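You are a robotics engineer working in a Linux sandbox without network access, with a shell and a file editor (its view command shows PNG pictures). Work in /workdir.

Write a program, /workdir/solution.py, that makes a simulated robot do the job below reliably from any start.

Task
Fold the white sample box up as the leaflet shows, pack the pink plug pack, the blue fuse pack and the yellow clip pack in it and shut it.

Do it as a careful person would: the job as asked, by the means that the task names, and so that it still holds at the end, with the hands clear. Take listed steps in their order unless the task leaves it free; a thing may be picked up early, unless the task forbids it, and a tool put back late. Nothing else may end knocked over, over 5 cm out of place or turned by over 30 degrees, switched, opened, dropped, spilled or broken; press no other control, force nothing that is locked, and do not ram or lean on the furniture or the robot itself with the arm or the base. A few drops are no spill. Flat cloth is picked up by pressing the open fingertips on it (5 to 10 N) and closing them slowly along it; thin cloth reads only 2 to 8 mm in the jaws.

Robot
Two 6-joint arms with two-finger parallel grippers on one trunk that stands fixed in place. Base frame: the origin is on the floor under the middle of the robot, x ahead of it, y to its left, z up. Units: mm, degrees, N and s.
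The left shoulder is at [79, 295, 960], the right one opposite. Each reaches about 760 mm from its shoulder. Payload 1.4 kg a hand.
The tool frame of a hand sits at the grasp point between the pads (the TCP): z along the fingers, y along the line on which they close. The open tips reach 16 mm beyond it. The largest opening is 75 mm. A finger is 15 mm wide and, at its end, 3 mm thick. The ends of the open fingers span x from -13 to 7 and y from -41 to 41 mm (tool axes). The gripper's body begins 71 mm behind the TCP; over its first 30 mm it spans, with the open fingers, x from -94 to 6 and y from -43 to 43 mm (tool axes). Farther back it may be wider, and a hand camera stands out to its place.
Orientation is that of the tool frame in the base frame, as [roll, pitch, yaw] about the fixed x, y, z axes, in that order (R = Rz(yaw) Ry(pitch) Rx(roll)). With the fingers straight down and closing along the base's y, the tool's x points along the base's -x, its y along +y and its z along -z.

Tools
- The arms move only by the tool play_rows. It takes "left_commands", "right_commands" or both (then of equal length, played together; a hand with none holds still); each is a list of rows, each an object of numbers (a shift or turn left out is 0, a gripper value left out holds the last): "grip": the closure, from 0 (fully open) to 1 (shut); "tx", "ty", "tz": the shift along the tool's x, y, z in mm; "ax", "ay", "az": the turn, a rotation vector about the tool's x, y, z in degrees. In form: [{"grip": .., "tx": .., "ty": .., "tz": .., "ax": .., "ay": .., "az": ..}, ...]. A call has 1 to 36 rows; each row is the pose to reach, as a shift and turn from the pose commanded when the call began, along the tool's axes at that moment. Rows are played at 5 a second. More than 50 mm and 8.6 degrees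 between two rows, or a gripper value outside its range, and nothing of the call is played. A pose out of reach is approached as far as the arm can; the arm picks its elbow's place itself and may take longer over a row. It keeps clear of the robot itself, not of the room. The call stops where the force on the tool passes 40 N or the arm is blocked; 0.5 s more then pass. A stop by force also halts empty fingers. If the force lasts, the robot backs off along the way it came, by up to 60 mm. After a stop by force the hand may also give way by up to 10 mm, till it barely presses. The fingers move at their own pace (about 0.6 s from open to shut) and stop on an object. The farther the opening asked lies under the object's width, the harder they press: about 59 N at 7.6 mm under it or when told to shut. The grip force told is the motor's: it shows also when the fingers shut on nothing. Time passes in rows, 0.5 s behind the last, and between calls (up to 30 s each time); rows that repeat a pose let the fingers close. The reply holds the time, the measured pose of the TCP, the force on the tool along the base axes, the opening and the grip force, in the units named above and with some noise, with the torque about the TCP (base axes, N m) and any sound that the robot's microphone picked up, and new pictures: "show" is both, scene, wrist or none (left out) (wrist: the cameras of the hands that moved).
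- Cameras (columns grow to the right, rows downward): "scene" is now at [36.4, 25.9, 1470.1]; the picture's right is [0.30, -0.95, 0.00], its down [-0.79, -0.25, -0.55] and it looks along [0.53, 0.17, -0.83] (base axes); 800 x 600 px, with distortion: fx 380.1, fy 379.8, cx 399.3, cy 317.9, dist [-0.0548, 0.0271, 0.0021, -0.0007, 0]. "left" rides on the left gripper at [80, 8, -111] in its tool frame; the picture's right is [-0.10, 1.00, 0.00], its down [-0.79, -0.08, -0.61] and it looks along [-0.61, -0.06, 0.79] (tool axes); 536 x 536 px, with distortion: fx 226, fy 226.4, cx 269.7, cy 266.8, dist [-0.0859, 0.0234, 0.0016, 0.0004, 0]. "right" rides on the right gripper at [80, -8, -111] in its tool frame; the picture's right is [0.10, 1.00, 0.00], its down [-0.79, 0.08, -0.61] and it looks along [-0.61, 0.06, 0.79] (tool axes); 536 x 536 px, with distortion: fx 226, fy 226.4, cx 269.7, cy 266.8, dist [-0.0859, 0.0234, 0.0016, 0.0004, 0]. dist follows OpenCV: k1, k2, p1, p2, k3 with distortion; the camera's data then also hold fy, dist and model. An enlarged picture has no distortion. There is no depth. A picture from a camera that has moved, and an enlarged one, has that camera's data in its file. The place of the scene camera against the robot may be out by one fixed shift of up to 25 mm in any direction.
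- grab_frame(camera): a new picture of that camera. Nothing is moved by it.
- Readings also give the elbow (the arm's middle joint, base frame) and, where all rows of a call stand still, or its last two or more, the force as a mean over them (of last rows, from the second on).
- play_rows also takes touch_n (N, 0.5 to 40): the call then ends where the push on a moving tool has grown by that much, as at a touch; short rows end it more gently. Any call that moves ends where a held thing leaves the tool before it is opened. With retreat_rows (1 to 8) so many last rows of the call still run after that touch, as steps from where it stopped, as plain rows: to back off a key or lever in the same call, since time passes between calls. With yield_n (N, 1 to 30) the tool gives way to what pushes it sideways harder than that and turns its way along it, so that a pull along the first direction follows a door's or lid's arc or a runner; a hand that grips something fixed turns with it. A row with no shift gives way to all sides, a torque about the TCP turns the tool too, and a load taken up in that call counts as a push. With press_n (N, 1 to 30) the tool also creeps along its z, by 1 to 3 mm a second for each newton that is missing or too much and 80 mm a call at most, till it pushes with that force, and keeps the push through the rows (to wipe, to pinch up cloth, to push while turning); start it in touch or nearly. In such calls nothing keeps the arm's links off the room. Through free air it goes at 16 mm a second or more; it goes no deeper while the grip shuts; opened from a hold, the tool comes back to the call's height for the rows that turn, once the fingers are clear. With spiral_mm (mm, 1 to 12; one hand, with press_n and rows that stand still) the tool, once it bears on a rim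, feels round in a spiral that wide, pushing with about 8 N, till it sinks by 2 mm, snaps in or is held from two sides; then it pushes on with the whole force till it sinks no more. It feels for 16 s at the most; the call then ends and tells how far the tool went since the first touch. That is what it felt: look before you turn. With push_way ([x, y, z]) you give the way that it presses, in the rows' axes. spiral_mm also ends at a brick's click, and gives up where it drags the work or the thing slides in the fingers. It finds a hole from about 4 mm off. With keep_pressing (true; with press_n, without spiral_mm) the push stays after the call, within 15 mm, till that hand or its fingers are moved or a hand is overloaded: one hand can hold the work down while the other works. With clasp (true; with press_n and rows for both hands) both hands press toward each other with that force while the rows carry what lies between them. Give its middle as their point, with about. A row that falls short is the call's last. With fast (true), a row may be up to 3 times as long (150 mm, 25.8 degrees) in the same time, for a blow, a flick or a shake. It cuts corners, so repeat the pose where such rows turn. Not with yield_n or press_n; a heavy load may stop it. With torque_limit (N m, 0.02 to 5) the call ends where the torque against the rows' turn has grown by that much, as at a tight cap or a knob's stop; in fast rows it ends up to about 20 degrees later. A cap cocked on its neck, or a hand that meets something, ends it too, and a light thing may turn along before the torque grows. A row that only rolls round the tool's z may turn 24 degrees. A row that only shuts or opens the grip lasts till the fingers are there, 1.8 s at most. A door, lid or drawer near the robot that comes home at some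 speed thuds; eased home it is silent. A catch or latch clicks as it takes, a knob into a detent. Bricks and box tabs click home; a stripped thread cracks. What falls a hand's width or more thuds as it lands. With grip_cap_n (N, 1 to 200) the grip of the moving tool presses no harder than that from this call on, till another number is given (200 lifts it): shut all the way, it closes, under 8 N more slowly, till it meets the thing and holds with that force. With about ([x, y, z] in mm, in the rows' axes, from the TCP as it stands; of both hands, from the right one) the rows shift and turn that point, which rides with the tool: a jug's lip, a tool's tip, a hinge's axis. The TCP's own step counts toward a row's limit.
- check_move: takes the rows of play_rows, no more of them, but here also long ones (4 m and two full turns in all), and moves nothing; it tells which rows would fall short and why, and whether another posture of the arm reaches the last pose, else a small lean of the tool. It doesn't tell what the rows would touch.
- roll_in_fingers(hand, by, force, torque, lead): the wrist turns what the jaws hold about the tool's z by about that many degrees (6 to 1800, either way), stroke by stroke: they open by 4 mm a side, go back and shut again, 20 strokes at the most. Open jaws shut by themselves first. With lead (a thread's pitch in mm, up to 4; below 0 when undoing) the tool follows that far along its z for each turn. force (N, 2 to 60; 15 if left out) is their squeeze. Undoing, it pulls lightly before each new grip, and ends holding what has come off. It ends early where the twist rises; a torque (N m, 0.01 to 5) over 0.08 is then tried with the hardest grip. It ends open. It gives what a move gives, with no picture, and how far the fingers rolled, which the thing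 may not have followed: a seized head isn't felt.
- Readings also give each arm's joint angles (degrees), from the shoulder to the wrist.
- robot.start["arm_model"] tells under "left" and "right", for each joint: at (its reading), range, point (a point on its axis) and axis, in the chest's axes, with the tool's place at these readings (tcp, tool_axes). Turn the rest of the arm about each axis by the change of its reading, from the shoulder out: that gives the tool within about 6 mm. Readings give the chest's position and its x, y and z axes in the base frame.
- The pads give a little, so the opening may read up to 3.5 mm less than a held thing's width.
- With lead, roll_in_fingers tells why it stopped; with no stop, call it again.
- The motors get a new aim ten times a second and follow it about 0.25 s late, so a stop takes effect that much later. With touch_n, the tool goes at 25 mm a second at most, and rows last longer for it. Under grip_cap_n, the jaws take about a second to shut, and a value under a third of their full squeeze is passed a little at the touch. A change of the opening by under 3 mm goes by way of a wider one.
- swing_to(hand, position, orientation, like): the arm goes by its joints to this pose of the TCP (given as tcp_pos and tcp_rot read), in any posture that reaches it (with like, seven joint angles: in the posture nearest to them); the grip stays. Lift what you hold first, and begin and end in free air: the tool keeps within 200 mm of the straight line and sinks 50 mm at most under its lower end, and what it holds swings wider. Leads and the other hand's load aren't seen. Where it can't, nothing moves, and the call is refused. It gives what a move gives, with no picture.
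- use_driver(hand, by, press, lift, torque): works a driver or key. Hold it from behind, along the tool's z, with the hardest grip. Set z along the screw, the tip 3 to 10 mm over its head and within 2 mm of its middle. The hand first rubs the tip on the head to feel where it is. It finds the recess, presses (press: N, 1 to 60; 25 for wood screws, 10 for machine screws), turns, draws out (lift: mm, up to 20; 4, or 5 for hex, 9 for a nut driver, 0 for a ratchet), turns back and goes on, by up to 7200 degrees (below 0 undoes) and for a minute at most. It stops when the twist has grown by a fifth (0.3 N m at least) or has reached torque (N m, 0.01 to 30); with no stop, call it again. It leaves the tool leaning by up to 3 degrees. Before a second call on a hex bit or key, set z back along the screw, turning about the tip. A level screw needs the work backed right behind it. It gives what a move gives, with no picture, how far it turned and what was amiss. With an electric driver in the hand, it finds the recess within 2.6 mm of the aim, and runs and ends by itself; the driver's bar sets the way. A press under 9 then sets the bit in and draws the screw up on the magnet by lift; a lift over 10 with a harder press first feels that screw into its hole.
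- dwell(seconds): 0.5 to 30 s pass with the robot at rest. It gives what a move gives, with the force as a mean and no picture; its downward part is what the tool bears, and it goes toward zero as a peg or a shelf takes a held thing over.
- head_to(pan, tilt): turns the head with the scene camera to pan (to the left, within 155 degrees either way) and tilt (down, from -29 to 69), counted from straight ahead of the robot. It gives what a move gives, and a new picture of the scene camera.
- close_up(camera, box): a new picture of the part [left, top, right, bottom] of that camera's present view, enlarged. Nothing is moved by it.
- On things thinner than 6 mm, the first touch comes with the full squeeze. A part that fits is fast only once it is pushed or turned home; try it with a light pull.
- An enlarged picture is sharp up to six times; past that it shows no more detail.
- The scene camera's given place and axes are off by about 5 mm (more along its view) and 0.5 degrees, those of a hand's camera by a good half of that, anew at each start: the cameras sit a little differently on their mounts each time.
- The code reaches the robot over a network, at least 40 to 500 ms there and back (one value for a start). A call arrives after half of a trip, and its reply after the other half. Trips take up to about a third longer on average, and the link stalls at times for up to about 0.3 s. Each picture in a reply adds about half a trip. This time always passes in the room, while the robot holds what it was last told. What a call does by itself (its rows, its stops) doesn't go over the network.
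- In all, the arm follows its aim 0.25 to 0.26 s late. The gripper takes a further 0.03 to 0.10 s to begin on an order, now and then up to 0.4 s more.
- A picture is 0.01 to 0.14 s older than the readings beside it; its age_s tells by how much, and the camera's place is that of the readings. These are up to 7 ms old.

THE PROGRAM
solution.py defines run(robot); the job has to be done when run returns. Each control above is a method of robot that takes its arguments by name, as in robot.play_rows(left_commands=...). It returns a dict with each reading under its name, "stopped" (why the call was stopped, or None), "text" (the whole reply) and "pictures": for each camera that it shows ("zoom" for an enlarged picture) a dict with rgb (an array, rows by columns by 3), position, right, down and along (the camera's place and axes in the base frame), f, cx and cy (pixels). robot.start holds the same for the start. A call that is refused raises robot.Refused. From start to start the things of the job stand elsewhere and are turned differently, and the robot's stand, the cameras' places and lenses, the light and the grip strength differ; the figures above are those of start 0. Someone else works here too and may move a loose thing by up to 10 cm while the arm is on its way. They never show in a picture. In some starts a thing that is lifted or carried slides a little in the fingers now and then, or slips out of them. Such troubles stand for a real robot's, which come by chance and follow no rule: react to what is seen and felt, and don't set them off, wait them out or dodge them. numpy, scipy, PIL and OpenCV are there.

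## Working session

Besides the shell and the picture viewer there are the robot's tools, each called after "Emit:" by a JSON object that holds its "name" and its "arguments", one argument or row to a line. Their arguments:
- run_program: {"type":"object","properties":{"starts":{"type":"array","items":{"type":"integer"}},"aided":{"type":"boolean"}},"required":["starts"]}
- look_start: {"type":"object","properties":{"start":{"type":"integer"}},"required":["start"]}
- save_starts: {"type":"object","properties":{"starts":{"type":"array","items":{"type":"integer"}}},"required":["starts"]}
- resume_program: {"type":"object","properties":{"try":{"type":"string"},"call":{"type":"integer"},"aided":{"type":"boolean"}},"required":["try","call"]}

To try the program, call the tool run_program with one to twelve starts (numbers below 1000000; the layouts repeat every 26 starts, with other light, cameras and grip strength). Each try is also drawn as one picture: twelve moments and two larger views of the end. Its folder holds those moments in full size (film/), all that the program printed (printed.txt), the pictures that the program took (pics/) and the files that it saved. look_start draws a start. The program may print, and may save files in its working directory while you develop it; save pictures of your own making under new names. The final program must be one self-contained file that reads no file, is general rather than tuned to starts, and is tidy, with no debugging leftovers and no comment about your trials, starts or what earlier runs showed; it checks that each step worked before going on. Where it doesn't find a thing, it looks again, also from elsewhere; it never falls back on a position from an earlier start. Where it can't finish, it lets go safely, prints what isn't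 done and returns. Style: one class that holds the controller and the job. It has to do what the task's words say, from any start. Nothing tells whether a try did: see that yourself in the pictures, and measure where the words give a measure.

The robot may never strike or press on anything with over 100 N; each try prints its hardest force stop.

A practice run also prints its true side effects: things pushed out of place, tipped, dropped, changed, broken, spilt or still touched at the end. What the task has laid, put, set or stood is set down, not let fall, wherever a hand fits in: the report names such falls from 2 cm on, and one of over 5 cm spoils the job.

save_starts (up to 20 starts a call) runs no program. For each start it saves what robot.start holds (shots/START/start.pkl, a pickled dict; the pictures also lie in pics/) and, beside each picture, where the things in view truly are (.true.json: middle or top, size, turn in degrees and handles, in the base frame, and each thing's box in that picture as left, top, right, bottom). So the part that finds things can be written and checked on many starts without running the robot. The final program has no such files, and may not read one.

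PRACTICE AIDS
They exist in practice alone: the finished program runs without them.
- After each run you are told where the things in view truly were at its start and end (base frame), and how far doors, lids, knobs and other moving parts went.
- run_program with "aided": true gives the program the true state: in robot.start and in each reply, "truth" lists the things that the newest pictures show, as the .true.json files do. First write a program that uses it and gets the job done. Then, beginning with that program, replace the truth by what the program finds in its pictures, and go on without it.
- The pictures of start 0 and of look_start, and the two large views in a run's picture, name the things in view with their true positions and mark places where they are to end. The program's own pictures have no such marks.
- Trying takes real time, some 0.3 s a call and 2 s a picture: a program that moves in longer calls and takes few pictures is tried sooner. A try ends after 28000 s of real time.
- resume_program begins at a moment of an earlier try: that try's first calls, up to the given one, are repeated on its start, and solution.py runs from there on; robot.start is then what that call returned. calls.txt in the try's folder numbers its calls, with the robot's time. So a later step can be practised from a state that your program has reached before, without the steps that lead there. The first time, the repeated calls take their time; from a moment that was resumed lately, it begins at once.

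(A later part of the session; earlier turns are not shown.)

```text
truly, at the end (base frame, mm): white sample box middle [465.0, 105.0, 751.0], turned 23.0 degrees; white sample box inside top [465.0, 107.0, 753.0], turned 23.0 degrees; orange pilot light middle [440.0, -490.0, 789.0], turned -90.0 degrees; red trial plug middle [455.0, -330.0, 794.0], turned -90.0 degrees; blue trial plug middle [455.0, -265.0, 794.0], turned -90.0 degrees; white sample box back wall middle [440.0, 163.0, 773.0], turned to 87.1 degrees (shut 90.0, open 0.0); white sample box left back ear middle [399.0, 140.0, 773.0], turned to 89.4 degrees (shut 90.0, open 0.0); pin fit test work board middle [510.0, -490.0, 765.0], turned -90.0 degrees; white sample box lid middle [462.0, 111.0, 793.0], turned to 94.0 degrees (shut 90.0, open 0.0); white sample box left lid wing middle [403.0, 83.0, 778.0], turned to 93.6 degrees (shut 90.0, open 0.0); pin fit tester middle [558.0, -490.0, 780.0], turned -90.0 degrees; white sample box left side middle [399.0, 77.0, 773.0], turned to 89.3 degrees (shut 90.0, open 0.0); white sample box right side middle [531.0, 133.0, 773.0], turned to 89.3 degrees (shut 90.0, open 0.0); white twin adaptor middle [557.0, -300.0, 786.0], turned -90.0 degrees; white sample box wall top middle [489.0, 51.0, 795.0], turned to 85.0 degrees (shut 90.0, open 0.0); white sample box inner wall middle [487.0, 55.0, 774.0], turned to 94.1 degrees (shut 90.0, open 0.0)
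truly, parts that move: white sample box left back ear turns from 90 (shut) to 0 (open) degrees: 0 at the start, 0 to 153 on the way, 89.4 at the end; white sample box left side turns from 90 (shut) to 0 (open) degrees: 0 at the start, 0 to 129.3 on the way, 89.3 at the end; white sample box left lid wing turns from 90 (shut) to 0 (open) degrees: 0 at the start, 0 to 159.4 on the way, 93.6 at the end; white sample box left front ear turns from 90 (shut) to 0 (open) degrees: -0 at the start, -0 to 150.3 on the way, 89.5 at the end; white sample box back wall turns from 90 (shut) to 0 (open) degrees: -0 at the start, -0.4 to 90.6 on the way, 87.1 at the end; white sample box lid turns from 90 (shut) to 0 (open) degrees: -0 at the start, -0.1 to 94 on the way, 94 at the end; white sample box front wall turns from 90 (shut) to 0 (open) degrees: -0 at the start, -0 to 91.1 on the way, 89.3 at the end; white sample box wall top turns from 90 (shut) to 0 (open) degrees: -0 at the start, -0 to 98.4 on the way, 85 at the end
Broke an attempt off: the right hand was stopped
The box is folded, packed and shut.

start 83: the program ran to its end; ended at 2069 s after 993 calls; force stops 0; side effects: none; picture: runs/077_start83/film.png
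truly, at the start (base frame, mm): white sample box middle [423.0, 189.0, 751.0], turned 12.0 degrees; pink plug pack middle [380.0, -50.0, 759.0], turned -110.0 degrees; white sample box inside top [422.0, 190.0, 753.0], turned 12.0 degrees; blue fuse pack middle [460.0, -130.0, 759.0], turned 178.0 degrees; yellow clip pack middle [494.0, -60.0, 759.0], turned -109.0 degrees; blue trial plug middle [405.0, -215.0, 794.0], turned -90.0 degrees; white sample box left side middle [331.0, 170.0, 751.0], turned to -0.0 degrees (shut 90.0, open 0.0); white sample box left front ear middle [349.0, 86.0, 751.0], turned to -0.0 degrees (shut 90.0, open 0.0); red trial plug middle [405.0, -280.0, 794.0], turned -90.0 degrees; white sample box left back ear middle [315.0, 251.0, 751.0], turned to 0.0 degrees (shut 90.0, open 0.0); white sample box front wall middle [439.0, 107.0, 751.0], turned to -0.0 degrees (shut 90.0, open 0.0); white sample box wall top middle [444.0, 83.0, 751.0], turned to -0.0 degrees (shut 90.0, open 0.0); white sample box inner wall middle [449.0, 59.0, 751.0], turned to 0.0 degrees (shut 90.0, open 0.0); white twin adaptor middle [507.0, -250.0, 786.0], turned -90.0 degrees; white sample box back wall middle [406.0, 270.0, 751.0], turned to -0.0 degrees (shut 90.0, open 0.0); white sample box left lid wing middle [308.0, 332.0, 751.0], turned to 0.0 degrees (shut 90.0, open 0.0)
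truly, at the end (base frame, mm): white sample box middle [404.0, 197.0, 751.0], turned 17.0 degrees; pink plug pack middle [380.0, -50.0, 759.0], turned -110.0 degrees; white sample box inside top [404.0, 198.0, 753.0], turned 17.0 degrees; blue fuse pack middle [460.0, -130.0, 759.0], turned 178.0 degrees; yellow clip pack middle [494.0, -60.0, 759.0], turned -109.0 degrees; white sample box lid flap middle [336.0, 421.0, 752.0], turned to -0.0 degrees (shut 90.0, open 0.0); white sample box lid middle [357.0, 351.0, 752.0], turned to -0.1 degrees (shut 90.0, open 0.0); orange pilot light middle [390.0, -440.0, 789.0], turned -90.0 degrees; white sample box left lid wing middle [278.0, 330.0, 752.0], turned to -0.0 degrees (shut 90.0, open 0.0); white sample box right lid wing middle [436.0, 378.0, 752.0], turned to -0.0 degrees (shut 90.0, open 0.0); white sample box left back ear middle [338.0, 236.0, 778.0], turned to 92.8 degrees (shut 90.0, open 0.0); white sample box back wall middle [380.0, 276.0, 752.0], turned to 0.1 degrees (shut 90.0, open 0.0); white sample box right back ear middle [437.0, 267.0, 777.0], turned to 91.6 degrees (shut 90.0, open 0.0); red trial plug middle [405.0, -280.0, 794.0], turned -90.0 degrees; white sample box left side middle [331.0, 175.0, 773.0], turned to 77.5 degrees (shut 90.0, open 0.0); white sample box right side middle [476.0, 219.0, 773.0], turned to 80.1 degrees (shut 90.0, open 0.0)
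truly, parts that move: white sample box left side turns from 90 (shut) to 0 (open) degrees: -0 at the start, -0 to 129 on the way, 77.5 at the end; white sample box left front ear turns from 90 (shut) to 0 (open) degrees: -0 at the start, -0 to 142 on the way, 81.9 at the end; white sample box left back ear turns from 90 (shut) to 0 (open) degrees: 0 at the start, 0 to 157 on the way, 92.8 at the end; white sample box front wall turns from 90 (shut) to 0 (open) degrees: -0 at the start, -0.1 to 90.7 on the way, 52.3 at the end; white sample box wall top turns from 90 (shut) to 0 (open) degrees: -0 at the start, -0 to 60.8 on the way, 32.6 at the end; white sample box inner wall turns from 90 (shut) to 0 (open) degrees: 0 at the start, 0 to 135.4 on the way, 75.5 at the end; white sample box back wall turns from 90 (shut) to 0 (open) degrees: -0 at the start, -0.4 to 1 on the way, 0.1 at the end; white sample box left lid wing turns from 90 (shut) to 0 (open) degrees: 0 at the start, 0 to 0 on the way, -0 at the end
FRONT FAILED
Stopped: the box's front wall would not lock. Not done: locking the front wall, folding the lid's wings and flap, packing, shutting the box.

start 84: the program ran to its end; ended at 1694 s after 837 calls; force stops 2, the hardest at 44 N; side effects: none; picture: runs/077_start84/film.png
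truly, at the start (base frame, mm): white sample box middle [481.0, 126.0, 751.0], turned -21.0 degrees; pink plug pack middle [459.0, -168.0, 759.0], turned -96.0 degrees; white sample box inside top [482.0, 128.0, 753.0], turned -21.0 degrees; blue fuse pack middle [565.0, -115.0, 759.0], turned -118.0 degrees; yellow clip pack middle [398.0, -67.0, 759.0], turned 91.0 degrees; orange pilot light middle [440.0, -490.0, 789.0], turned -90.0 degrees; white sample box left front ear middle [364.0, 80.0, 751.0], turned to -0.0 degrees (shut 90.0, open 0.0); red trial plug middle [455.0, -330.0, 794.0], turned -90.0 degrees; white sample box left side middle [394.0, 160.0, 751.0], turned to -0.0 degrees (shut 90.0, open 0.0); blue trial plug middle [455.0, -265.0, 794.0], turned -90.0 degrees; white sample box wall top middle [443.0, 25.0, 751.0], turned to -0.0 degrees (shut 90.0, open 0.0); white sample box inner wall middle [434.0, 2.0, 751.0], turned to 0.0 degrees (shut 90.0, open 0.0); white sample box front wall middle [451.0, 48.0, 751.0], turned to -0.0 degrees (shut 90.0, open 0.0); pin fit test work board middle [510.0, -490.0, 765.0], turned -90.0 degrees; white sample box left back ear middle [424.0, 237.0, 751.0], turned to 0.0 degrees (shut 90.0, open 0.0); pin fit tester middle [558.0, -490.0, 780.0], turned -90.0 degrees
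truly, at the end (base frame, mm): white sample box middle [475.0, 111.0, 751.0], turned 7.0 degrees; white sample box inside top [475.0, 113.0, 753.0], turned 7.0 degrees; orange pilot light middle [440.0, -490.0, 789.0], turned -90.0 degrees; red trial plug middle [455.0, -330.0, 794.0], turned -90.0 degrees; blue trial plug middle [455.0, -265.0, 794.0], turned -90.0 degrees; white sample box left back ear middle [421.0, 163.0, 773.0], turned to 89.5 degrees (shut 90.0, open 0.0); white sample box back wall middle [468.0, 173.0, 773.0], turned to 87.3 degrees (shut 90.0, open 0.0); pin fit test work board middle [510.0, -490.0, 765.0], turned -90.0 degrees; white sample box left lid wing middle [410.0, 108.0, 775.0], turned to 95.6 degrees (shut 90.0, open 0.0); white sample box lid middle [475.0, 118.0, 791.0], turned to 96.0 degrees (shut 90.0, open 0.0); white sample box left side middle [404.0, 102.0, 773.0], turned to 89.8 degrees (shut 90.0, open 0.0); pin fit tester middle [558.0, -490.0, 780.0], turned -90.0 degrees; white twin adaptor middle [557.0, -300.0, 786.0], turned -90.0 degrees; white sample box right side middle [546.0, 120.0, 773.0], turned to 89.8 degrees (shut 90.0, open 0.0); white sample box wall top middle [483.0, 53.0, 795.0], turned to 83.6 degrees (shut 90.0, open 0.0); white sample box left front ear middle [439.0, 48.0, 773.0], turned to 89.5 degrees (shut 90.0, open 0.0)
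truly, parts that move: white sample box left front ear turns from 90 (shut) to 0 (open) degrees: -0 at the start, -0.3 to 141.3 on the way, 89.5 at the end; white sample box left side turns from 90 (shut) to 0 (open) degrees: -0 at the start, -0 to 134.3 on the way, 89.8 at the end; white sample box wall top turns from 90 (shut) to 0 (open) degrees: -0 at the start, -0 to 98 on the way, 83.6 at the end; white sample box inner wall turns from 90 (shut) to 0 (open) degrees: 0 at the start, 0 to 106.6 on the way, 95.6 at the end; white sample box front wall turns from 90 (shut) to 0 (open) degrees: -0 at the start, -0.1 to 90.6 on the way, 89.4 at the end; white sample box left back ear turns from 90 (shut) to 0 (open) degrees: 0 at the start, -0.3 to 153.2 on the way, 89.5 at the end; white sample box left lid wing turns from 90 (shut) to 0 (open) degrees: 0 at the start, 0 to 161.9 on the way, 95.6 at the end; white sample box lid turns from 90 (shut) to 0 (open) degrees: -0 at the start, -0.2 to 96 on the way, 96 at the end
Broke an attempt off: the left hand was stopped
Broke an attempt off: the left hand was stopped
Broke an attempt off: the box has moved
Broke an attempt off: the left hand was stopped
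The box is folded, packed and shut.

start 85: the program ran to its end; ended at 1605 s after 810 calls; force stops 5, the hardest at 40 N; side effects: none; picture: runs/077_start85/film.png
truly, at the start (base frame, mm): white sample box middle [458.0, 43.0, 751.0], turned -5.0 degrees; pink plug pack middle [357.0, -225.0, 759.0], turned -95.0 degrees; white sample box inside top [458.0, 44.0, 753.0], turned -5.0 degrees; blue fuse pack middle [453.0, -289.0, 759.0], turned 8.0 degrees; yellow clip pack middle [484.0, -187.0, 759.0], turned -68.0 degrees; white sample box left side middle [365.0, 51.0, 751.0], turned to -0.0 degrees (shut 90.0, open 0.0); white sample box left front ear middle [358.0, -35.0, 751.0], turned to -0.0 degrees (shut 90.0, open 0.0); blue trial plug middle [405.0, -365.0, 794.0], turned -90.0 degrees; white sample box left back ear middle [372.0, 133.0, 751.0], turned to 0.0 degrees (shut 90.0, open 0.0); red trial plug middle [405.0, -430.0, 794.0], turned -90.0 degrees; white sample box front wall middle [451.0, -40.0, 751.0], turned to -0.0 degrees (shut 90.0, open 0.0); white sample box wall top middle [449.0, -65.0, 751.0], turned to -0.0 degrees (shut 90.0, open 0.0); white sample box inner wall middle [447.0, -90.0, 751.0], turned to 0.0 degrees (shut 90.0, open 0.0); white sample box back wall middle [465.0, 126.0, 751.0], turned to -0.0 degrees (shut 90.0, open 0.0); white twin adaptor middle [507.0, -400.0, 786.0], turned -90.0 degrees; white sample box left lid wing middle [389.0, 213.0, 751.0], turned to 0.0 degrees (shut 90.0, open 0.0)
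truly, at the end (base frame, mm): white sample box middle [428.0, 46.0, 751.0], turned 0.0 degrees; pink plug pack middle [402.0, 68.0, 762.0], turned 179.0 degrees; white sample box inside top [428.0, 48.0, 753.0], turned 0.0 degrees; blue fuse pack middle [399.0, 23.0, 762.0], turned 2.0 degrees; red trial plug middle [405.0, -430.0, 794.0], turned -90.0 degrees; blue trial plug middle [405.0, -365.0, 794.0], turned -90.0 degrees; orange pilot light middle [390.0, -590.0, 789.0], turned -90.0 degrees; white twin adaptor middle [507.0, -400.0, 786.0], turned -90.0 degrees; pin fit test work board middle [460.0, -590.0, 765.0], turned -90.0 degrees; white sample box left back ear middle [381.0, 105.0, 773.0], turned to 89.3 degrees (shut 90.0, open 0.0); white sample box back wall middle [429.0, 109.0, 773.0], turned to 87.2 degrees (shut 90.0, open 0.0); pin fit tester middle [508.0, -590.0, 780.0], turned -90.0 degrees; white sample box left lid wing middle [374.0, 51.0, 785.0], turned to 141.8 degrees (shut 90.0, open 0.0); white sample box lid middle [428.0, 54.0, 795.0], turned to 92.6 degrees (shut 90.0, open 0.0); white sample box left side middle [357.0, 47.0, 773.0], turned to 89.1 degrees (shut 90.0, open 0.0)
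truly, parts that move: white sample box left side turns from 90 (shut) to 0 (open) degrees: -0 at the start, -0 to 136.3 on the way, 89.1 at the end; white sample box left front ear turns from 90 (shut) to 0 (open) degrees: -0 at the start, -4.2 to 142.4 on the way, 89.5 at the end; white sample box left back ear turns from 90 (shut) to 0 (open) degrees: 0 at the start, -4.2 to 155.7 on the way, 89.3 at the end; white sample box front wall turns from 90 (shut) to 0 (open) degrees: -0 at the start, -0.1 to 90.7 on the way, 89.3 at the end; white sample box wall top turns from 90 (shut) to 0 (open) degrees: -0 at the start, -0 to 98.3 on the way, 87.3 at the end; white sample box inner wall turns from 90 (shut) to 0 (open) degrees: 0 at the start, 0 to 105.4 on the way, 91.8 at the end; white sample box back wall turns from 90 (shut) to 0 (open) degrees: -0 at the start, -0.2 to 90.6 on the way, 87.2 at the end; white sample box left lid wing turns from 90 (shut) to 0 (open) degrees: 0 at the start, 0 to 170.7 on the way, 141.8 at the end
Broke an attempt off: the left hand was stopped
Broke an attempt off: the left hand was stopped
Broke an attempt off: the left hand was stopped
Broke an attempt off: the left hand was stopped
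Broke an attempt off: the left hand was stopped
Broke an attempt off: the right hand was stopped
The box is folded, packed and shut.

start 87: the program ran to its end; ended at 1440 s after 769 calls; force stops 0; side effects: none; picture: runs/077_start87/film.png
truly, at the start (base frame, mm): white sample box middle [549.0, 150.0, 751.0], turned 26.0 degrees; pink plug pack middle [502.0, -50.0, 759.0], turned -83.0 degrees; white sample box inside top [548.0, 151.0, 753.0], turned 26.0 degrees; blue fuse pack middle [547.0, -133.0, 759.0], turned -83.0 degrees; yellow clip pack middle [610.0, -67.0, 759.0], turned -86.0 degrees; white sample box left back ear middle [429.0, 184.0, 751.0], turned to 0.0 degrees (shut 90.0, open 0.0); white sample box left lid wing middle [403.0, 261.0, 751.0], turned to 0.0 degrees (shut 90.0, open 0.0); white sample box left side middle [465.0, 109.0, 751.0], turned to -0.0 degrees (shut 90.0, open 0.0); white sample box lid middle [478.0, 295.0, 751.0], turned to -0.0 degrees (shut 90.0, open 0.0); white sample box back wall middle [513.0, 225.0, 751.0], turned to -0.0 degrees (shut 90.0, open 0.0); white sample box lid flap middle [446.0, 361.0, 751.0], turned to 0.0 degrees (shut 90.0, open 0.0); white sample box left front ear middle [502.0, 33.0, 751.0], turned to -0.0 degrees (shut 90.0, open 0.0); white sample box right lid wing middle [552.0, 333.0, 751.0], turned to 0.0 degrees (shut 90.0, open 0.0); white sample box right back ear middle [596.0, 265.0, 751.0], turned to 0.0 degrees (shut 90.0, open 0.0); white sample box front wall middle [585.0, 75.0, 751.0], turned to -0.0 degrees (shut 90.0, open 0.0); blue trial plug middle [505.0, -215.0, 794.0], turned -90.0 degrees
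truly, at the end (base frame, mm): white sample box middle [450.0, 105.0, 751.0], turned 11.0 degrees; white sample box inside top [450.0, 107.0, 753.0], turned 11.0 degrees; orange pilot light middle [490.0, -440.0, 789.0], turned -90.0 degrees; white sample box left back ear middle [392.0, 153.0, 773.0], turned to 89.3 degrees (shut 90.0, open 0.0); white sample box back wall middle [438.0, 167.0, 773.0], turned to 87.2 degrees (shut 90.0, open 0.0); red trial plug middle [505.0, -280.0, 794.0], turned -90.0 degrees; white sample box lid middle [449.0, 112.0, 793.0], turned to 94.2 degrees (shut 90.0, open 0.0); white sample box left lid wing middle [385.0, 97.0, 777.0], turned to 95.8 degrees (shut 90.0, open 0.0); white sample box left side middle [380.0, 91.0, 773.0], turned to 89.4 degrees (shut 90.0, open 0.0); blue trial plug middle [505.0, -215.0, 794.0], turned -90.0 degrees; pin fit test work board middle [560.0, -440.0, 765.0], turned -90.0 degrees; white sample box right side middle [521.0, 119.0, 773.0], turned to 89.4 degrees (shut 90.0, open 0.0); white sample box wall top middle [462.0, 48.0, 795.0], turned to 84.0 degrees (shut 90.0, open 0.0); white sample box lid flap middle [460.0, 56.0, 775.0], turned to 85.3 degrees (shut 90.0, open 0.0); white sample box left front ear middle [418.0, 39.0, 773.0], turned to 89.5 degrees (shut 90.0, open 0.0); white sample box inner wall middle [461.0, 52.0, 774.0], turned to 95.0 degrees (shut 90.0, open 0.0)
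truly, parts that move: white sample box left back ear turns from 90 (shut) to 0 (open) degrees: 0 at the start, -2.8 to 157 on the way, 89.3 at the end; white sample box left lid wing turns from 90 (shut) to 0 (open) degrees: 0 at the start, 0 to 163.2 on the way, 95.8 at the end; white sample box left side turns from 90 (shut) to 0 (open) degrees: -0 at the start, -0 to 135.7 on the way, 89.4 at the end; white sample box lid turns from 90 (shut) to 0 (open) degrees: -0 at the start, -0.2 to 94.2 on the way, 94.2 at the end; white sample box back wall turns from 90 (shut) to 0 (open) degrees: -0 at the start, -0.4 to 90.7 on the way, 87.2 at the end; white sample box lid flap turns from 90 (shut) to 0 (open) degrees: 0 at the start, 0 to 95.5 on the way, 85.3 at the end; white sample box left front ear turns from 90 (shut) to 0 (open) degrees: -0 at the start, -2.8 to 152.2 on the way, 89.5 at the end; white sample box right lid wing turns from 90 (shut) to 0 (open) degrees: 0 at the start, 0 to 157.4 on the way, 92.2 at the end
Broke an attempt off: the left hand was stopped
The box is folded, packed and shut.

start 89: the program ran to its end; ended at 1348 s after 776 calls; force stops 0; side effects: none; picture: runs/077_start89/film.png
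truly, at the start (base frame, mm): white sample box middle [404.0, 164.0, 751.0], turned 11.0 degrees; pink plug pack middle [315.0, -57.0, 759.0], turned -41.0 degrees; white sample box inside top [404.0, 166.0, 753.0], turned 11.0 degrees; blue fuse pack middle [354.0, -150.0, 759.0], turned 176.0 degrees; yellow clip pack middle [400.0, -82.0, 759.0], turned -77.0 degrees; blue trial plug middle [355.0, -215.0, 794.0], turned -90.0 degrees; white sample box left side middle [312.0, 146.0, 751.0], turned to -0.0 degrees (shut 90.0, open 0.0); white sample box left back ear middle [297.0, 227.0, 751.0], turned to 0.0 degrees (shut 90.0, open 0.0); white sample box back wall middle [388.0, 246.0, 751.0], turned to -0.0 degrees (shut 90.0, open 0.0); red trial plug middle [355.0, -280.0, 794.0], turned -90.0 degrees; white sample box left front ear middle [329.0, 62.0, 751.0], turned to -0.0 degrees (shut 90.0, open 0.0); white sample box front wall middle [420.0, 82.0, 751.0], turned to -0.0 degrees (shut 90.0, open 0.0); white sample box left lid wing middle [291.0, 309.0, 751.0], turned to 0.0 degrees (shut 90.0, open 0.0); white sample box lid middle [373.0, 322.0, 751.0], turned to -0.0 degrees (shut 90.0, open 0.0); white sample box wall top middle [425.0, 58.0, 751.0], turned to -0.0 degrees (shut 90.0, open 0.0); white sample box right side middle [495.0, 182.0, 751.0], turned to -0.0 degrees (shut 90.0, open 0.0)
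truly, at the end (base frame, mm): white sample box middle [405.0, 171.0, 751.0], turned 16.0 degrees; white sample box inside top [404.0, 173.0, 753.0], turned 16.0 degrees; orange pilot light middle [340.0, -440.0, 789.0], turned -90.0 degrees; red trial plug middle [355.0, -280.0, 794.0], turned -90.0 degrees; white sample box back wall middle [387.0, 231.0, 773.0], turned to 87.4 degrees (shut 90.0, open 0.0); white sample box left back ear middle [343.0, 214.0, 773.0], turned to 89.9 degrees (shut 90.0, open 0.0); pin fit test work board middle [410.0, -440.0, 765.0], turned -90.0 degrees; pin fit tester middle [458.0, -440.0, 780.0], turned -90.0 degrees; blue trial plug middle [355.0, -215.0, 794.0], turned -90.0 degrees; white sample box lid middle [403.0, 178.0, 791.0], turned to 95.9 degrees (shut 90.0, open 0.0); white sample box left lid wing middle [342.0, 158.0, 776.0], turned to 100.1 degrees (shut 90.0, open 0.0); white sample box left side middle [336.0, 151.0, 773.0], turned to 89.8 degrees (shut 90.0, open 0.0); white sample box right side middle [473.0, 191.0, 773.0], turned to 89.9 degrees (shut 90.0, open 0.0); white twin adaptor middle [457.0, -250.0, 786.0], turned -90.0 degrees; white sample box wall top middle [421.0, 115.0, 795.0], turned to 77.3 degrees (shut 90.0, open 0.0); white sample box lid flap middle [419.0, 123.0, 771.0], turned to 83.5 degrees (shut 90.0, open 0.0)
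truly, parts that move: white sample box left side turns from 90 (shut) to 0 (open) degrees: -0 at the start, -0 to 134.9 on the way, 89.8 at the end; white sample box left back ear turns from 90 (shut) to 0 (open) degrees: 0 at the start, -1.4 to 158 on the way, 89.9 at the end; white sample box back wall turns from 90 (shut) to 0 (open) degrees: -0 at the start, -0.4 to 90.8 on the way, 87.4 at the end; white sample box left front ear turns from 90 (shut) to 0 (open) degrees: -0 at the start, -1.4 to 144.9 on the way, 89.6 at the end; white sample box front wall turns from 90 (shut) to 0 (open) degrees: -0 at the start, -0.1 to 90.6 on the way, 89.5 at the end; white sample box left lid wing turns from 90 (shut) to 0 (open) degrees: 0 at the start, 0 to 168 on the way, 100.1 at the end; white sample box lid turns from 90 (shut) to 0 (open) degrees: -0 at the start, -0.1 to 96 on the way, 95.9 at the end; white sample box wall top turns from 90 (shut) to 0 (open) degrees: -0 at the start, -0 to 83.4 on the way, 77.3 at the end
Broke an attempt off: the left hand was stopped
Broke an attempt off: the left hand was stopped
Broke an attempt off: the pink plug pack was missed
The box is folded, packed and shut.

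start 90: the program ran to its end; ended at 1390 s after 727 calls; force stops 1, the hardest at 40 N; side effects: none; picture: runs/077_start90/film.png
truly, at the start (base frame, mm): white sample box middle [499.0, 137.0, 751.0], turned 1.0 degrees; pink plug pack middle [416.0, -23.0, 759.0], turned -77.0 degrees; white sample box inside top [499.0, 139.0, 753.0], turned 1.0 degrees; blue fuse pack middle [489.0, -88.0, 759.0], turned 92.0 degrees; yellow clip pack middle [420.0, -135.0, 759.0], turned 91.0 degrees; white sample box left side middle [406.0, 136.0, 751.0], turned to -0.0 degrees (shut 90.0, open 0.0); white sample box left front ear middle [407.0, 51.0, 751.0], turned to -0.0 degrees (shut 90.0, open 0.0); white sample box left back ear middle [405.0, 218.0, 751.0], turned to 0.0 degrees (shut 90.0, open 0.0); orange pilot light middle [440.0, -440.0, 789.0], turned -90.0 degrees; white sample box front wall middle [500.0, 54.0, 751.0], turned to -0.0 degrees (shut 90.0, open 0.0); white sample box left lid wing middle [414.0, 300.0, 751.0], turned to 0.0 degrees (shut 90.0, open 0.0); white sample box wall top middle [501.0, 29.0, 751.0], turned to -0.0 degrees (shut 90.0, open 0.0); white sample box back wall middle [498.0, 221.0, 751.0], turned to -0.0 degrees (shut 90.0, open 0.0); white sample box inner wall middle [501.0, 5.0, 751.0], turned to 0.0 degrees (shut 90.0, open 0.0); white sample box lid middle [497.0, 299.0, 751.0], turned to -0.0 degrees (shut 90.0, open 0.0); red trial plug middle [455.0, -280.0, 794.0], turned -90.0 degrees
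truly, at the end (base frame, mm): white sample box middle [470.0, 134.0, 751.0], turned 13.0 degrees; white sample box inside top [470.0, 136.0, 753.0], turned 13.0 degrees; orange pilot light middle [440.0, -440.0, 789.0], turned -90.0 degrees; white sample box left back ear middle [411.0, 181.0, 773.0], turned to 89.7 degrees (shut 90.0, open 0.0); white sample box back wall middle [456.0, 195.0, 773.0], turned to 87.3 degrees (shut 90.0, open 0.0); red trial plug middle [455.0, -280.0, 794.0], turned -90.0 degrees; white sample box lid middle [469.0, 141.0, 791.0], turned to 96.0 degrees (shut 90.0, open 0.0); white sample box left lid wing middle [405.0, 125.0, 775.0], turned to 93.5 degrees (shut 90.0, open 0.0); white sample box left side middle [400.0, 118.0, 773.0], turned to 89.8 degrees (shut 90.0, open 0.0); blue trial plug middle [455.0, -215.0, 794.0], turned -90.0 degrees; pin fit test work board middle [510.0, -440.0, 765.0], turned -90.0 degrees; pin fit tester middle [558.0, -440.0, 780.0], turned -90.0 degrees; white sample box right side middle [540.0, 151.0, 773.0], turned to 89.8 degrees (shut 90.0, open 0.0); white sample box wall top middle [483.0, 77.0, 795.0], turned to 81.2 degrees (shut 90.0, open 0.0); white sample box left front ear middle [440.0, 68.0, 773.0], turned to 89.5 degrees (shut 90.0, open 0.0); white sample box inner wall middle [482.0, 81.0, 774.0], turned to 97.8 degrees (shut 90.0, open 0.0)
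truly, parts that move: white sample box left side turns from 90 (shut) to 0 (open) degrees: -0 at the start, -0 to 131.8 on the way, 89.8 at the end; white sample box left front ear turns from 90 (shut) to 0 (open) degrees: -0 at the start, -0.2 to 145.5 on the way, 89.5 at the end; white sample box left back ear turns from 90 (shut) to 0 (open) degrees: 0 at the start, -0.3 to 159 on the way, 89.7 at the end; white sample box front wall turns from 90 (shut) to 0 (open) degrees: -0 at the start, -0 to 90.6 on the way, 89.4 at the end; white sample box left lid wing turns from 90 (shut) to 0 (open) degrees: 0 at the start, 0 to 159.1 on the way, 93.5 at the end; white sample box wall top turns from 90 (shut) to 0 (open) degrees: -0 at the start, -0 to 97.6 on the way, 81.2 at the end; white sample box back wall turns from 90 (shut) to 0 (open) degrees: -0 at the start, -0.3 to 90.7 on the way, 87.3 at the end; white sample box inner wall turns from 90 (shut) to 0 (open) degrees: 0 at the start, 0 to 110.1 on the way, 97.8 at the end
Broke an attempt off: the left hand was stopped
Broke an attempt off: the left hand was stopped
The box is folded, packed and shut.
```

```bash
cd /workdir; cat > fy.py <<'E'
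import sys,glob,re
for d in sorted(glob.glob('runs/'+sys.argv[1])):
    for a in open(d+'/log.txt').read().split('press 2')[1:]:
        if 'follow' not in a: continue
        a='follow'+a.split('follow',1)[1].split(' LOOK ')[0]; out=[]; n=0
        for st in a.split('follow')[1:]:
            T=[]
            for l in st.split('\n'):
                m=re.match(r'# (\d+) +r \[.*w(\d+)(.*)',l)
                if m:
                    g=dict(re.findall(r'(\w+)=(-?\d+)',m[3])); T.append('%s+%s'%(g.get('rim','?'),g.get('inner','?'))); n=n or m[1]
            if T: out+=T[:1]*(not out)+T[-1:]
        print(d[14:],n,' '.join(dict.fromkeys(out)))
E
python3 fy.py '077_*'; grep -c MISREAD runs/077*/log.txt | grep -v ':0'
```

```text
30 289 4+22 6+24 9+28 12+35 16+42 22+45 37+45 73+48 90+67 70+109 81+99 81+98
60 280 4+16 6+18 10+24 13+28 16+33 22+35 32+36 48+36 73+35 97+59 78+101 81+100 81+98 82+97
78 305 2+15 6+19 8+22 12+27 15+32 23+35 42+35 73+35 74+35 96+60 70+108 82+99 81+98
79 343 18+1 21+2 27+4 33+6 42+9 59+10 70+11 73+15 76+17 96+60 70+105 80+100 80+98 81+98
80 343 3+21 5+25 7+28 10+32 12+38 16+45 28+47 65+46 71+46 96+55
80 409 56+28 71+40 97+61 70+109 80+100 80+99 88+92
81 278 8+9 10+10 15+14 18+16 23+20 34+21 58+21 71+24 74+24 93+61 81+98 84+96 84+95 85+94
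83 266 1+25 4+31 6+33 8+39 12+48 14+53 16+61 16+102 14+128 20+126 41+120 60+119 32+75
83 368 32+75 43+101 48+116 45+114 60+119
83 458 32+75 42+101 46+117 44+114 61+119
83 554 32+75 43+101 46+116 60+120
83 642 32+75 43+100 48+117 45+115 60+120
83 734 32+75 43+102 48+116 44+116 61+119
83 815 32+75 42+109 46+118 44+114 61+119
83 913 32+75 43+100 46+116 47+114 60+120 33+76
84 386 16+3 20+4 24+5 30+7 34+9 44+11 56+11 69+14 73+14 96+61 77+102 83+97 83+96
85 381 5+13 7+14 11+18 14+22 18+26 26+28 44+28 69+28 72+29 97+55 78+100 80+100 80+99 88+91
87 308 16+2 18+2 28+6 34+8 40+11 65+11 71+15 75+17 94+59 70+108 74+106 76+103
89 308 3+25 6+31 8+32 11+40 14+48 16+53 27+58 47+62 65+61 78+76 67+96 80+101 79+100
90 292 4+21 5+24 9+29 12+36 16+42 21+46 46+48 68+47 69+48 96+60 70+108 81+100 80+99 81+98
```

```bash
cd /workdir; cat > po.py <<'E'
import sys,glob,re,numpy as np
for d in sorted(glob.glob('runs/'+sys.argv[1])):
    L=open(d+'/log.txt').read()
    if 'press 2' not in L: continue
    tilt=float(re.findall(r'way front.* (-?\d+)\n',L.split('press 2')[0])[-1])
    a=[a for a in L.split('press 2')[1:] if 'follow' in a][0]; out=[]; E=[]
    for st in a.split('follow right')[2:]:
        row=np.array(st.split(']')[0].strip(' [').split(),float)
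        if row[2]!=-22 or row[3]!=float(sys.argv[2]): break
        m=re.search(r'# (\d+) +r \[ *(\S+) +(\S+) +(\S+) *\] F \[ *(\S+) +(\S+) +(\S+) *\] w(\d+)(.*)',st); g=dict(re.findall(r'(\w+)=(-?\d+)',m[9]))
        if 'rim' not in g or 'inner' not in g: continue
        r,i=float(g['rim']),float(g['inner']); h=row[3]/2
        o=-61.5-float(m[3])-h*.927-2.8; u=float(m[4])+h*.375+1.1-6.5*np.sin(np.radians(abs(tilt)))-44.6
        th=np.radians(r+i); p=np.array([o,u])-6.7*np.array([-np.sin(np.radians(r)),np.cos(np.radians(r))])
        s=p@[-np.sin(th),np.cos(th)]; n=p@[np.cos(th),np.sin(th)]-1.5
        out.append('%.0fN@%.0f:%.0f+%.0f s%.0f n%.0f'%(np.hypot(*row[4:6]),np.degrees(np.arctan2(row[5],row[4])),r,i,s,n))
    print(d[14:],'t%d'%tilt,' | '.join(out[:1]+out[-4:]))
E
python3 po.py '077_*' 29; ./tf 077_start83 262 300 70 | sed 's/ E[0-9]* [0-9]* S[0-9]* [0-9]*//g'
```

```text
30 t32 4N@18:9+28 s18 n-2 | 5N@46:16+42 s18 n-2 | 7N@55:22+45 s18 n-3 | 8N@64:37+45 s18 n-2 | 9N@73:73+48 s22 n-0
60 t8 4N@23:10+24 s19 n-3 | 7N@49:22+35 s20 n-4 | 8N@57:32+36 s20 n-2 | 9N@64:48+36 s19 n-1 | 9N@73:73+35 s19 n-1
78 t8 4N@19:8+22 s20 n-2 | 7N@39:15+32 s20 n-3 | 8N@47:23+35 s21 n-3 | 9N@57:42+35 s20 n-3 | 9N@73:73+35 s19 n-2
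79 t28 4N@22:27+4 s17 n-3 | 5N@49:42+9 s17 n-4 | 7N@59:59+10 s18 n-3 | 7N@72:70+11 s17 n-3 | 8N@73:73+15 s17 n-3
80 t8 4N@22:7+28 s19 n-4 | 5N@44:12+38 s21 n-4 | 7N@52:16+45 s21 n-4 | 8N@61:28+47 s21 n-3 | 9N@70:65+46 s20 n0
81 t28 4N@22:15+14 s18 n-3 | 5N@41:23+20 s19 n-4 | 7N@49:34+21 s19 n-4 | 8N@61:58+21 s20 n-3 | 8N@73:71+24 s19 n-1
83 t32 4N@25:6+33 s20 n-3 | 5N@47:12+48 s21 n-3 | 5N@59:14+53 s21 n-2 | 7N@63:16+61 s21 n-3 | 8N@72:16+102 s24 n3
84 t24 4N@23:24+5 s17 n-4 | 5N@47:34+9 s18 n-5 | 7N@54:44+11 s18 n-5 | 8N@65:56+11 s18 n-4 | 9N@73:69+14 s18 n-4
85 t8 4N@22:11+18 s18 n-2 | 7N@38:18+26 s19 n-3 | 8N@45:26+28 s19 n-3 | 9N@53:44+28 s19 n-2 | 9N@70:69+28 s18 n-1
87 t24 4N@21:28+6 s19 n-5 | 4N@46:34+8 s20 n-5 | 5N@53:40+11 s20 n-5 | 7N@62:65+11 s20 n-4 | 7N@72:71+15 s20 n-3
89 t32 4N@23:8+32 s21 n-0 | 5N@46:14+48 s21 n-1 | 7N@56:16+53 s20 n-1 | 8N@61:27+58 s20 n-0 | 8N@73:47+62 s19 n-0
90 t32 4N@22:9+29 s19 n-2 | 5N@49:16+42 s20 n-3 | 7N@58:21+46 s20 n-4 | 8N@66:46+48 s20 n-2 | 8N@73:68+47 s24 n-2
263 l [-4.1 25.7 34.9][3 2 16] w54 f40 r1 i25 | == r [-1 65 -24 29 2.5 0.5]
266 r [7.6 -111 53.7][-2 -1 0] w0 f40 r1 i25 | 268 r [8 -96.7 60.5][-2 -2 1] w10 f57 r2 i26 
270 r [7.6 -85.6 64.2][-1 -3 -0] w20 f71 r3 i27 | 272 r [4.3 -68.2 66.4][-1 -2 1] w29 f86 r4 i30 
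274 r [5.3 -69.3 66.1][-2 -2 1] w29 f86 r4 i30 | 276 r [5.9 -68.6 66.2][1 1 2] w29 f87 r4 i31 
278 r [6.2 -70.8 64 ][2 0 1] w29 f86 r4 i31 | == r [-4.5 63.2 -22 29 3.6 1.7]
280 r [4.3 -63.4 63.3][-3 -4 1] w29 f90 r6 i33 | == r [-9.5 60.5 -22 29 3.1 2.6]
282 r [4.2 -60.4 61.3][-0 -2 3] w29 f90 r8 i39 | == r [-11.6 58.8 -22 29 3.6 3.9]
284 r [3.9 -56.8 57.2][1 -2 6] w29 f91 r12 i48 | == r [-14.4 55.6 -22 29 2.7 4.5]
286 r [3.9 -56.3 55.4][-0 -2 5] w29 f91 r14 i53 | == r [-15.1 54.4 -22 29 3 5.9]
288 r [3.6 -55.1 51.4][-3 -3 7] w29 f91 r16 i61 | == r [-16.6 51.5 -22 29 2.5 7.5]
290 r [0.3 -52.4 40.8][-1 0 5] w29 f85 r16 i102 | == r [-21.3 48.9 -20 29 1.5 7.5]
292 r [-5.7 -54.9 25.1][-0 0 3] w29 f88 r14 i128 | == r [-24.7 6 0 28.2 1 4 ]
297 r [-8.4 -50.4 29 ][0 -2 0] w24 f89 r10 i131 | 298  3 (right hand): the held thing left the tool; the commanded pose 
299 r [-8 -51.3 28.5][-2 -1 -1] w26 f90 r10 i135 | 
```

```bash
cd /workdir; for d in runs/077_*; do grep -B12 'passed its limit' $d/log.txt | grep 'pinch\|passed its\|press\|carry' | sed 's/play_rows.*\[.stopped/stopped/; s/the force on.*limit//; s/(the read.*//; s/array//' | cut -c1-90 | paste - - | sed "s/^/${d:14} /"; done; grep 'LOOK.*W=\|pack \|carry' runs/077_start85/log.txt | cut -c1-140 | tail -32; grep -B8 -A8 'arms were stopped' runs/077_start80/log.txt | sed 's/\[(\[.*)\] \[/[/' | cut -c1-150
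```

```text
78 #   pinch near wing 30 ('left', ([-67., 171.]), (-1, 0)) inset 36	438 stopped in row 3 (left hand):  at 40 N 
78 #   pinch near wing 30 ('left', ([-67., 171.]), (-1, 0)) inset 36	447 stopped in row 2 (left hand):  at 40 N 
84 #   pinch near side 30 ('left', ([-71.5,   0. ]), (-1, 0)) inset 27	46 stopped in row 16 (left hand):  at 42 N 
84 #   pinch near side 26 ('left', ([-71.5,   0. ]), (-1, 0)) inset 32	64 stopped in row 14 (left hand):  at 44 N 
85 #   pinch near side 30 ('left', ([-71.5,  22. ]), (-1, 15)) inset 27	48 stopped in row 2 (left hand):  at 40 N 
85 #   pinch near side 30 ('left', ([-71.5,  22. ]), (-1, 15)) inset 27	59 stopped in row 2 (left hand):  at 40 N 
85 #   pinch near side 30 ('left', ([-71.5,  22. ]), (-1, 15)) inset 27	70 stopped in row 2 (left hand):  at 40 N 
85 #   pinch near side 30 ('left', ([-71.5,   0. ]), (-1, 15)) inset 27	81 stopped in row 2 (left hand):  at 40 N 
85 #   pinch near side 30 ('left', ([-71.5,   0. ]), (-1, 15)) inset 27	93 stopped in row 3 (left hand):  at 40 N 
90 #   pinch near side 30 ('left', ([-71.5,   0. ]), (-1, 15)) inset 29	57 stopped in row 22 (left hand):  at 40 N 
# 494 LOOK t1071/1285/144 0.75 0.7 c0.43 [-21.7   8.1  -3.1] NW=83/85 
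# 505 LOOK t1102/1329/149 0.77 0.7 c0.43 [-22.    8.2  -3.1] NW=100/102 
# 515 LOOK t1128/1369/155 0.77 0.68 c0.56 [-22.2   8.2  -2.9] FW=1/0 
# 525 LOOK t1155/1400/161 0.77 0.71 c0.58 [-22.2   8.2  -2.9] FW=7/6 
# 534 LOOK t1181/1442/168 0.77 0.72 c0.55 [-32.8   1.5   1.9] FW=31/31 
# 549 LOOK t1219/1486/173 0.76 0.73 c0.50 [-33.3   1.2   2.1] FW=94/94 
# 568   pack pink  (array([ -56.5, -272.5,   87.8]), array([62, 36, 19]))
# 568   pack blue  (array([  41.9, -332.6,    9.3]), array([50, 30, 18]))
# 568   pack yell  (array([  69.1, -230. ,  -65.8]), array([55, 40, 19]))
# 569   pack pink  (array([ -56.5, -272.5,   87.8]), array([62, 36, 19]))
# 569   pack blue  (array([  41.9, -332.6,    9.3]), array([50, 30, 18]))
# 569   pack yell  (array([  69.2, -230.1,  -65.7]), array([55, 40, 19]))
#   carry pink plug pack right 36 lean 7 [-25.  23.   0.]
# 571   pack pink 20 (array([ -57.7, -275.4,   86.3]), array([62, 36, 19]))
# 584   pack pink  (array([-27.4,  18.6,   0.2]), array([62, 36, 19]))
# 584   pack blue  (array([  42.2, -332.8,    9. ]), array([50, 30, 18]))
# 584   pack yell  (array([  68.9, -230. ,  -66.1]), array([55, 40, 19]))
# 585   pack blue  (array([  41.6, -332.5,    9.5]), array([50, 30, 18]))
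# 585   pack yell  (array([  68.8, -230.1,  -65.7]), array([55, 40, 19]))
#   carry blue fuse pack right 30 lean 19 [ -70. -125.    0.]
# 587   pack blue 20 (array([  42.6, -335.3,   11.6]), array([50, 30, 18]))
# 603   pack blue  (array([ -76.8, -124.8,   -0.2]), array([50, 30, 18]))
# 603   pack yell  (array([  69.2, -230. ,  -65.7]), array([55, 40, 19]))
#   carry blue fuse pack left 50 lean 25 [-26. -23.   0.]
# 605   pack blue 20 (array([ -76.1, -126. ,   -2.5]), array([50, 30, 18]))
# 619   pack blue  (array([-29.8, -21.3,   1.5]), array([50, 30, 18]))
# 619   pack yell  (array([  69. , -230. ,  -65.7]), array([55, 40, 19]))
# 620   pack yell  (array([  68.9, -229.9,  -65.5]), array([55, 40, 19]))
#   carry yellow clip pack right 40 lean 14 [36.  3. 90.]
# 622   pack yell 20 (array([  67.8, -231.3,  -64.4]), array([55, 40, 19]))
# 635   pack yell  (array([33.2,  0. , 90.2]), array([55, 40, 19]))
# 810 LOOK t1598/2085/238 0.53 0.68 0.46 c0.53 [-31.5   2.8   4.4] back=90/87 lid=88/93 NW=100/142 
379 grab_frame None [] ['taken'] 
# 379     l [-4.  26.6  1.6] F [-1.  1. 17.] w0 front=88 rim=95 inner=52 NFE=90 FFE=90 NS=90 FS=90 
380 play_rows 856.5 ['stopped in row 5 (right hand): the held thing left the tool; the commanded pose is now the measured one'] stopped in row 5 (righ
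381 grab_frame None [] ['taken'] 
# 381     r [ -2.9 -52.   20.4] F [1. 3. 6.] w22 front=88 rim=96 inner=55 NFE=90 FFE=90 NS=90 FS=90 
382 play_rows 859.6 ['stopped in row 9 (left hand): the arm was blocked; the commanded pose is now the measured one'] stopped in row 9 (left hand): th
383 grab_frame None [] ['taken'] 
# 383     l [ 2.7 20.6  6.2] F [ 0. -0. -0.] w0 front=88 rim=96 inner=54 NFE=90 FFE=90 NS=90 FS=90 
# 383   ASTRAY Astray the arms were stopped
384 swing_to 860.7 [] 
385 play_rows 862.0 ['stopped in row 4 (right hand): the held thing left the tool; the commanded pose is now the measured one'] stopped in row 4 (righ
386 play_rows 863.3 [] 
387 swing_to 864.2 [] 
388 play_rows 868.4 [] 
389 swing_to 869.2 [] 
390 play_rows 873.3 [] 
391 close_up None [] [] 
```

```bash
cd /workdir; for d in runs/07[67]_*; do echo ${d:14} $(grep -o 'LOOK.* c0.*\] [NF]W=[0-9/]*' $d/log.txt | sed 's/.*\] //') $(grep 'LOOK.* c0.*lid=' $d/log.txt | grep -o ' [NF]W=[0-9/]*') '|' $(grep '^# [0-9]* *[rl] \[.*lid=' $d/log.txt | grep -o 'NW=[0-9]*' | tail -1) $(grep '^# [0-9]* *[rl] \[.*lid=' $d/log.txt | grep -o 'FW=[0-9]*' | tail -1); done; cat src/70_lid.py
```

```text
52 NW= NW= NW=2/4 NW=28/29 NW=95/96 FW=0/0 FW=7/8 FW=30/31 FW=94/93 | NW=96 FW=93
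53 NW=31/33 NW=95/97 FW=2/0 FW=3/1 FW=24/19 FW=86/86 FW=98/98 | NW=96 FW=98
54 NW=32/34 NW=95/97 FW=17/14 FW=83/83 FW=99/99 | NW=96 FW=98
55 NW=26/28 NW=94/95 FW=12/10 FW=77/78 FW=97/97 | NW=95 FW=96
56 NW=20/24 NW=82/83 NW=96/97 FW=13/14 FW=41/43 FW=96/97 | NW=97 FW=96
57 NW=15/20 NW=83/84 NW=98/99 FW=3/0 FW=2/0 FW=2/0 FW=2/1 FW=2/2 FW=28/27 FW=95/95 | NW=99 FW=95
58 |
59 NW=22/24 NW=87/88 NW=100/101 FW=17/16 FW=77/78 FW=95/96 | NW=100 FW=95
60 |
61 NW=31/32 NW=92/92 FW=2/1 FW=10/9 FW=32/32 FW=93/94 | NW=92 FW=94
62 NW=19/21 NW=86/87 NW=98/100 FW=10/8 FW=33/32 FW=95/95 | NW=99 FW=94
64 NW=32/32 NW=95/96 FW=0/0 FW=4/4 FW=31/31 FW=94/95 NW=93/101 | NW=96 FW=94
30 NW=30/32 NW=88/90 NW=99/99 FW=4/1 FW=16/14 FW=78/79 FW=91/92 FW=99/100 | NW=99 FW=99
60 NW=23/26 NW=97/97 FW=8 FW=32/32 FW=86/86 FW=100/101 | NW=97 FW=100
78 NW=17/19 NW=16/19 NW=16/19 NW=83/85 NW=97/99 FW=2/2 FW=26/27 FW=80/79 FW=96/96 | NW=97 FW=95
79 NW=30/32 NW=96/97 FW=1/0 FW=1/0 FW=8/8 FW=34/33 FW=94/94 | NW=96 FW=93
80 NW=26/29 NW=92/94 FW=5/3 FW=30/31 FW=97/97 | NW=93 FW=96
81 NW=23/24 NW=93/95 FW=2/0 FW=2/0 FW=2/0 FW=2/0 FW=4/2 FW=32/30 FW=94/95 | NW=94 FW=94
83 |
84 NW=10/12 NW=74/76 NW=95/96 FW=8/8 FW=30/32 FW=95/96 | NW=96 FW=95
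85 NW=14/16 NW=83/85 NW=100/102 FW=1/0 FW=7/6 FW=31/31 FW=94/94 NW=100/142 | NW=142 FW=94
87 NW=34/36 NW=97/97 FW=8/7 FW=34/34 FW=92/93 | NW=96 FW=92
89 NW=24/27 NW=90/92 NW=100/101 FW=4/1 FW=28/28 FW=92/93 | NW=100 FW=92
90 NW=28/30 NW=94/94 FW=10/9 FW=33/34 FW=95/95 | NW=94 FW=94
    # ---------------------------------------------------------------- the lid

    def lid_rise(self):
        """By how many degrees the lid stands open."""
        return 180 - self.angle["back"] - self.angle["lid"]

    def clamp_front(self, front):
        self.begin(front, CLAMP, self.approach, grip_cap_n=40)
        if not 4 < self.reading["right_gripper_width"] < 15:
            raise Astray("the box's front wall was missed")

    def raise_back(self):
        """Tip the box, get under its lid and raise the back wall by it; the wall sinks back about halfway.

        If the wall has caught under an ear, the lid has bent instead, and the wall itself is lifted.
        """
        front, back = self.straddle_way("lid", AT_FRONT), self.straddle_way("lid", AT_BACK)
        under, lift = (UNDER_BACK, LIFT_BACK) if self.angle["lid"] > 30 else (UNDER_LID, LIFT_LID)
        self.clamp_front(front)
        self.follow(front, TIP_BOX)
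        self.angle["back"] += 14
        self.begin(back, under, self.travel)
        self.follow(front, HOLD_BOX)
        self.angle["back"] = 46
        self.follow(back, lift)
        self.follow(front, CLAMP[::-1])

    def turn_lid(self, front, back):
        """Turn the back wall and the lid over the box, till the flap is a little above the front wall."""
        if self.lid_rise() > 70:
            self.clamp_front(front)
            self.follow(front, HOLD_BOX)
            self.begin(back, TURN_LID[:-2], self.travel)
            self.follow(front, STOP_FRONT)
        else:
            self.begin(front, [TAKE_FLAP[0], STOP_FRONT[-1]], self.approach, grip_cap_n=40)
            self.begin(back, TURN_LID[-5:-2], self.travel)
        self.angle.update(back=55, lid=35)
        if self.follow(back, TURN_LID[-2:]) > 8:
            raise Astray("a wing of the lid has caught on a side")

    def close_lid(self):
        """Turn the lid over, tuck its flap behind the front wall and press it flush; the sprung flap keeps it shut."""
        front, back = self.straddle_way("lid", AT_FRONT), self.straddle_way("lid", AT_BACK)
        if self.lid_rise() < 16:
            self.begin(front, PRESS_LID[-1:] + PRESS_LID[2:], self.approach)
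        else:
            self.turn_lid(front, back)
            self.follow(front, TAKE_FLAP)
            self.follow(back, STOP_BACK)
            self.holder = "left"
            self.follow(front, [(out - 2 * min(self.setbacks, 2), *rest) for out, *rest in FOLD_FLAP] + PRESS_LID)
            self.follow(back, STOP_BACK[-3:0:-1])
            self.holder = None
        self.angle.update(back=87, lid=93, flap=87)

    def shut_box(self):
        self.repeat(self.raise_back, ["lid", "back"], lambda: self.angle["back"] > 30, 5, "the box's back wall would not rise")
        self.repeat(self.close_lid, ["lid", "back"], lambda: self.lid_rise() < 3 and self.clear > 0.15, 6,
                    "the lid would not stay shut")
```

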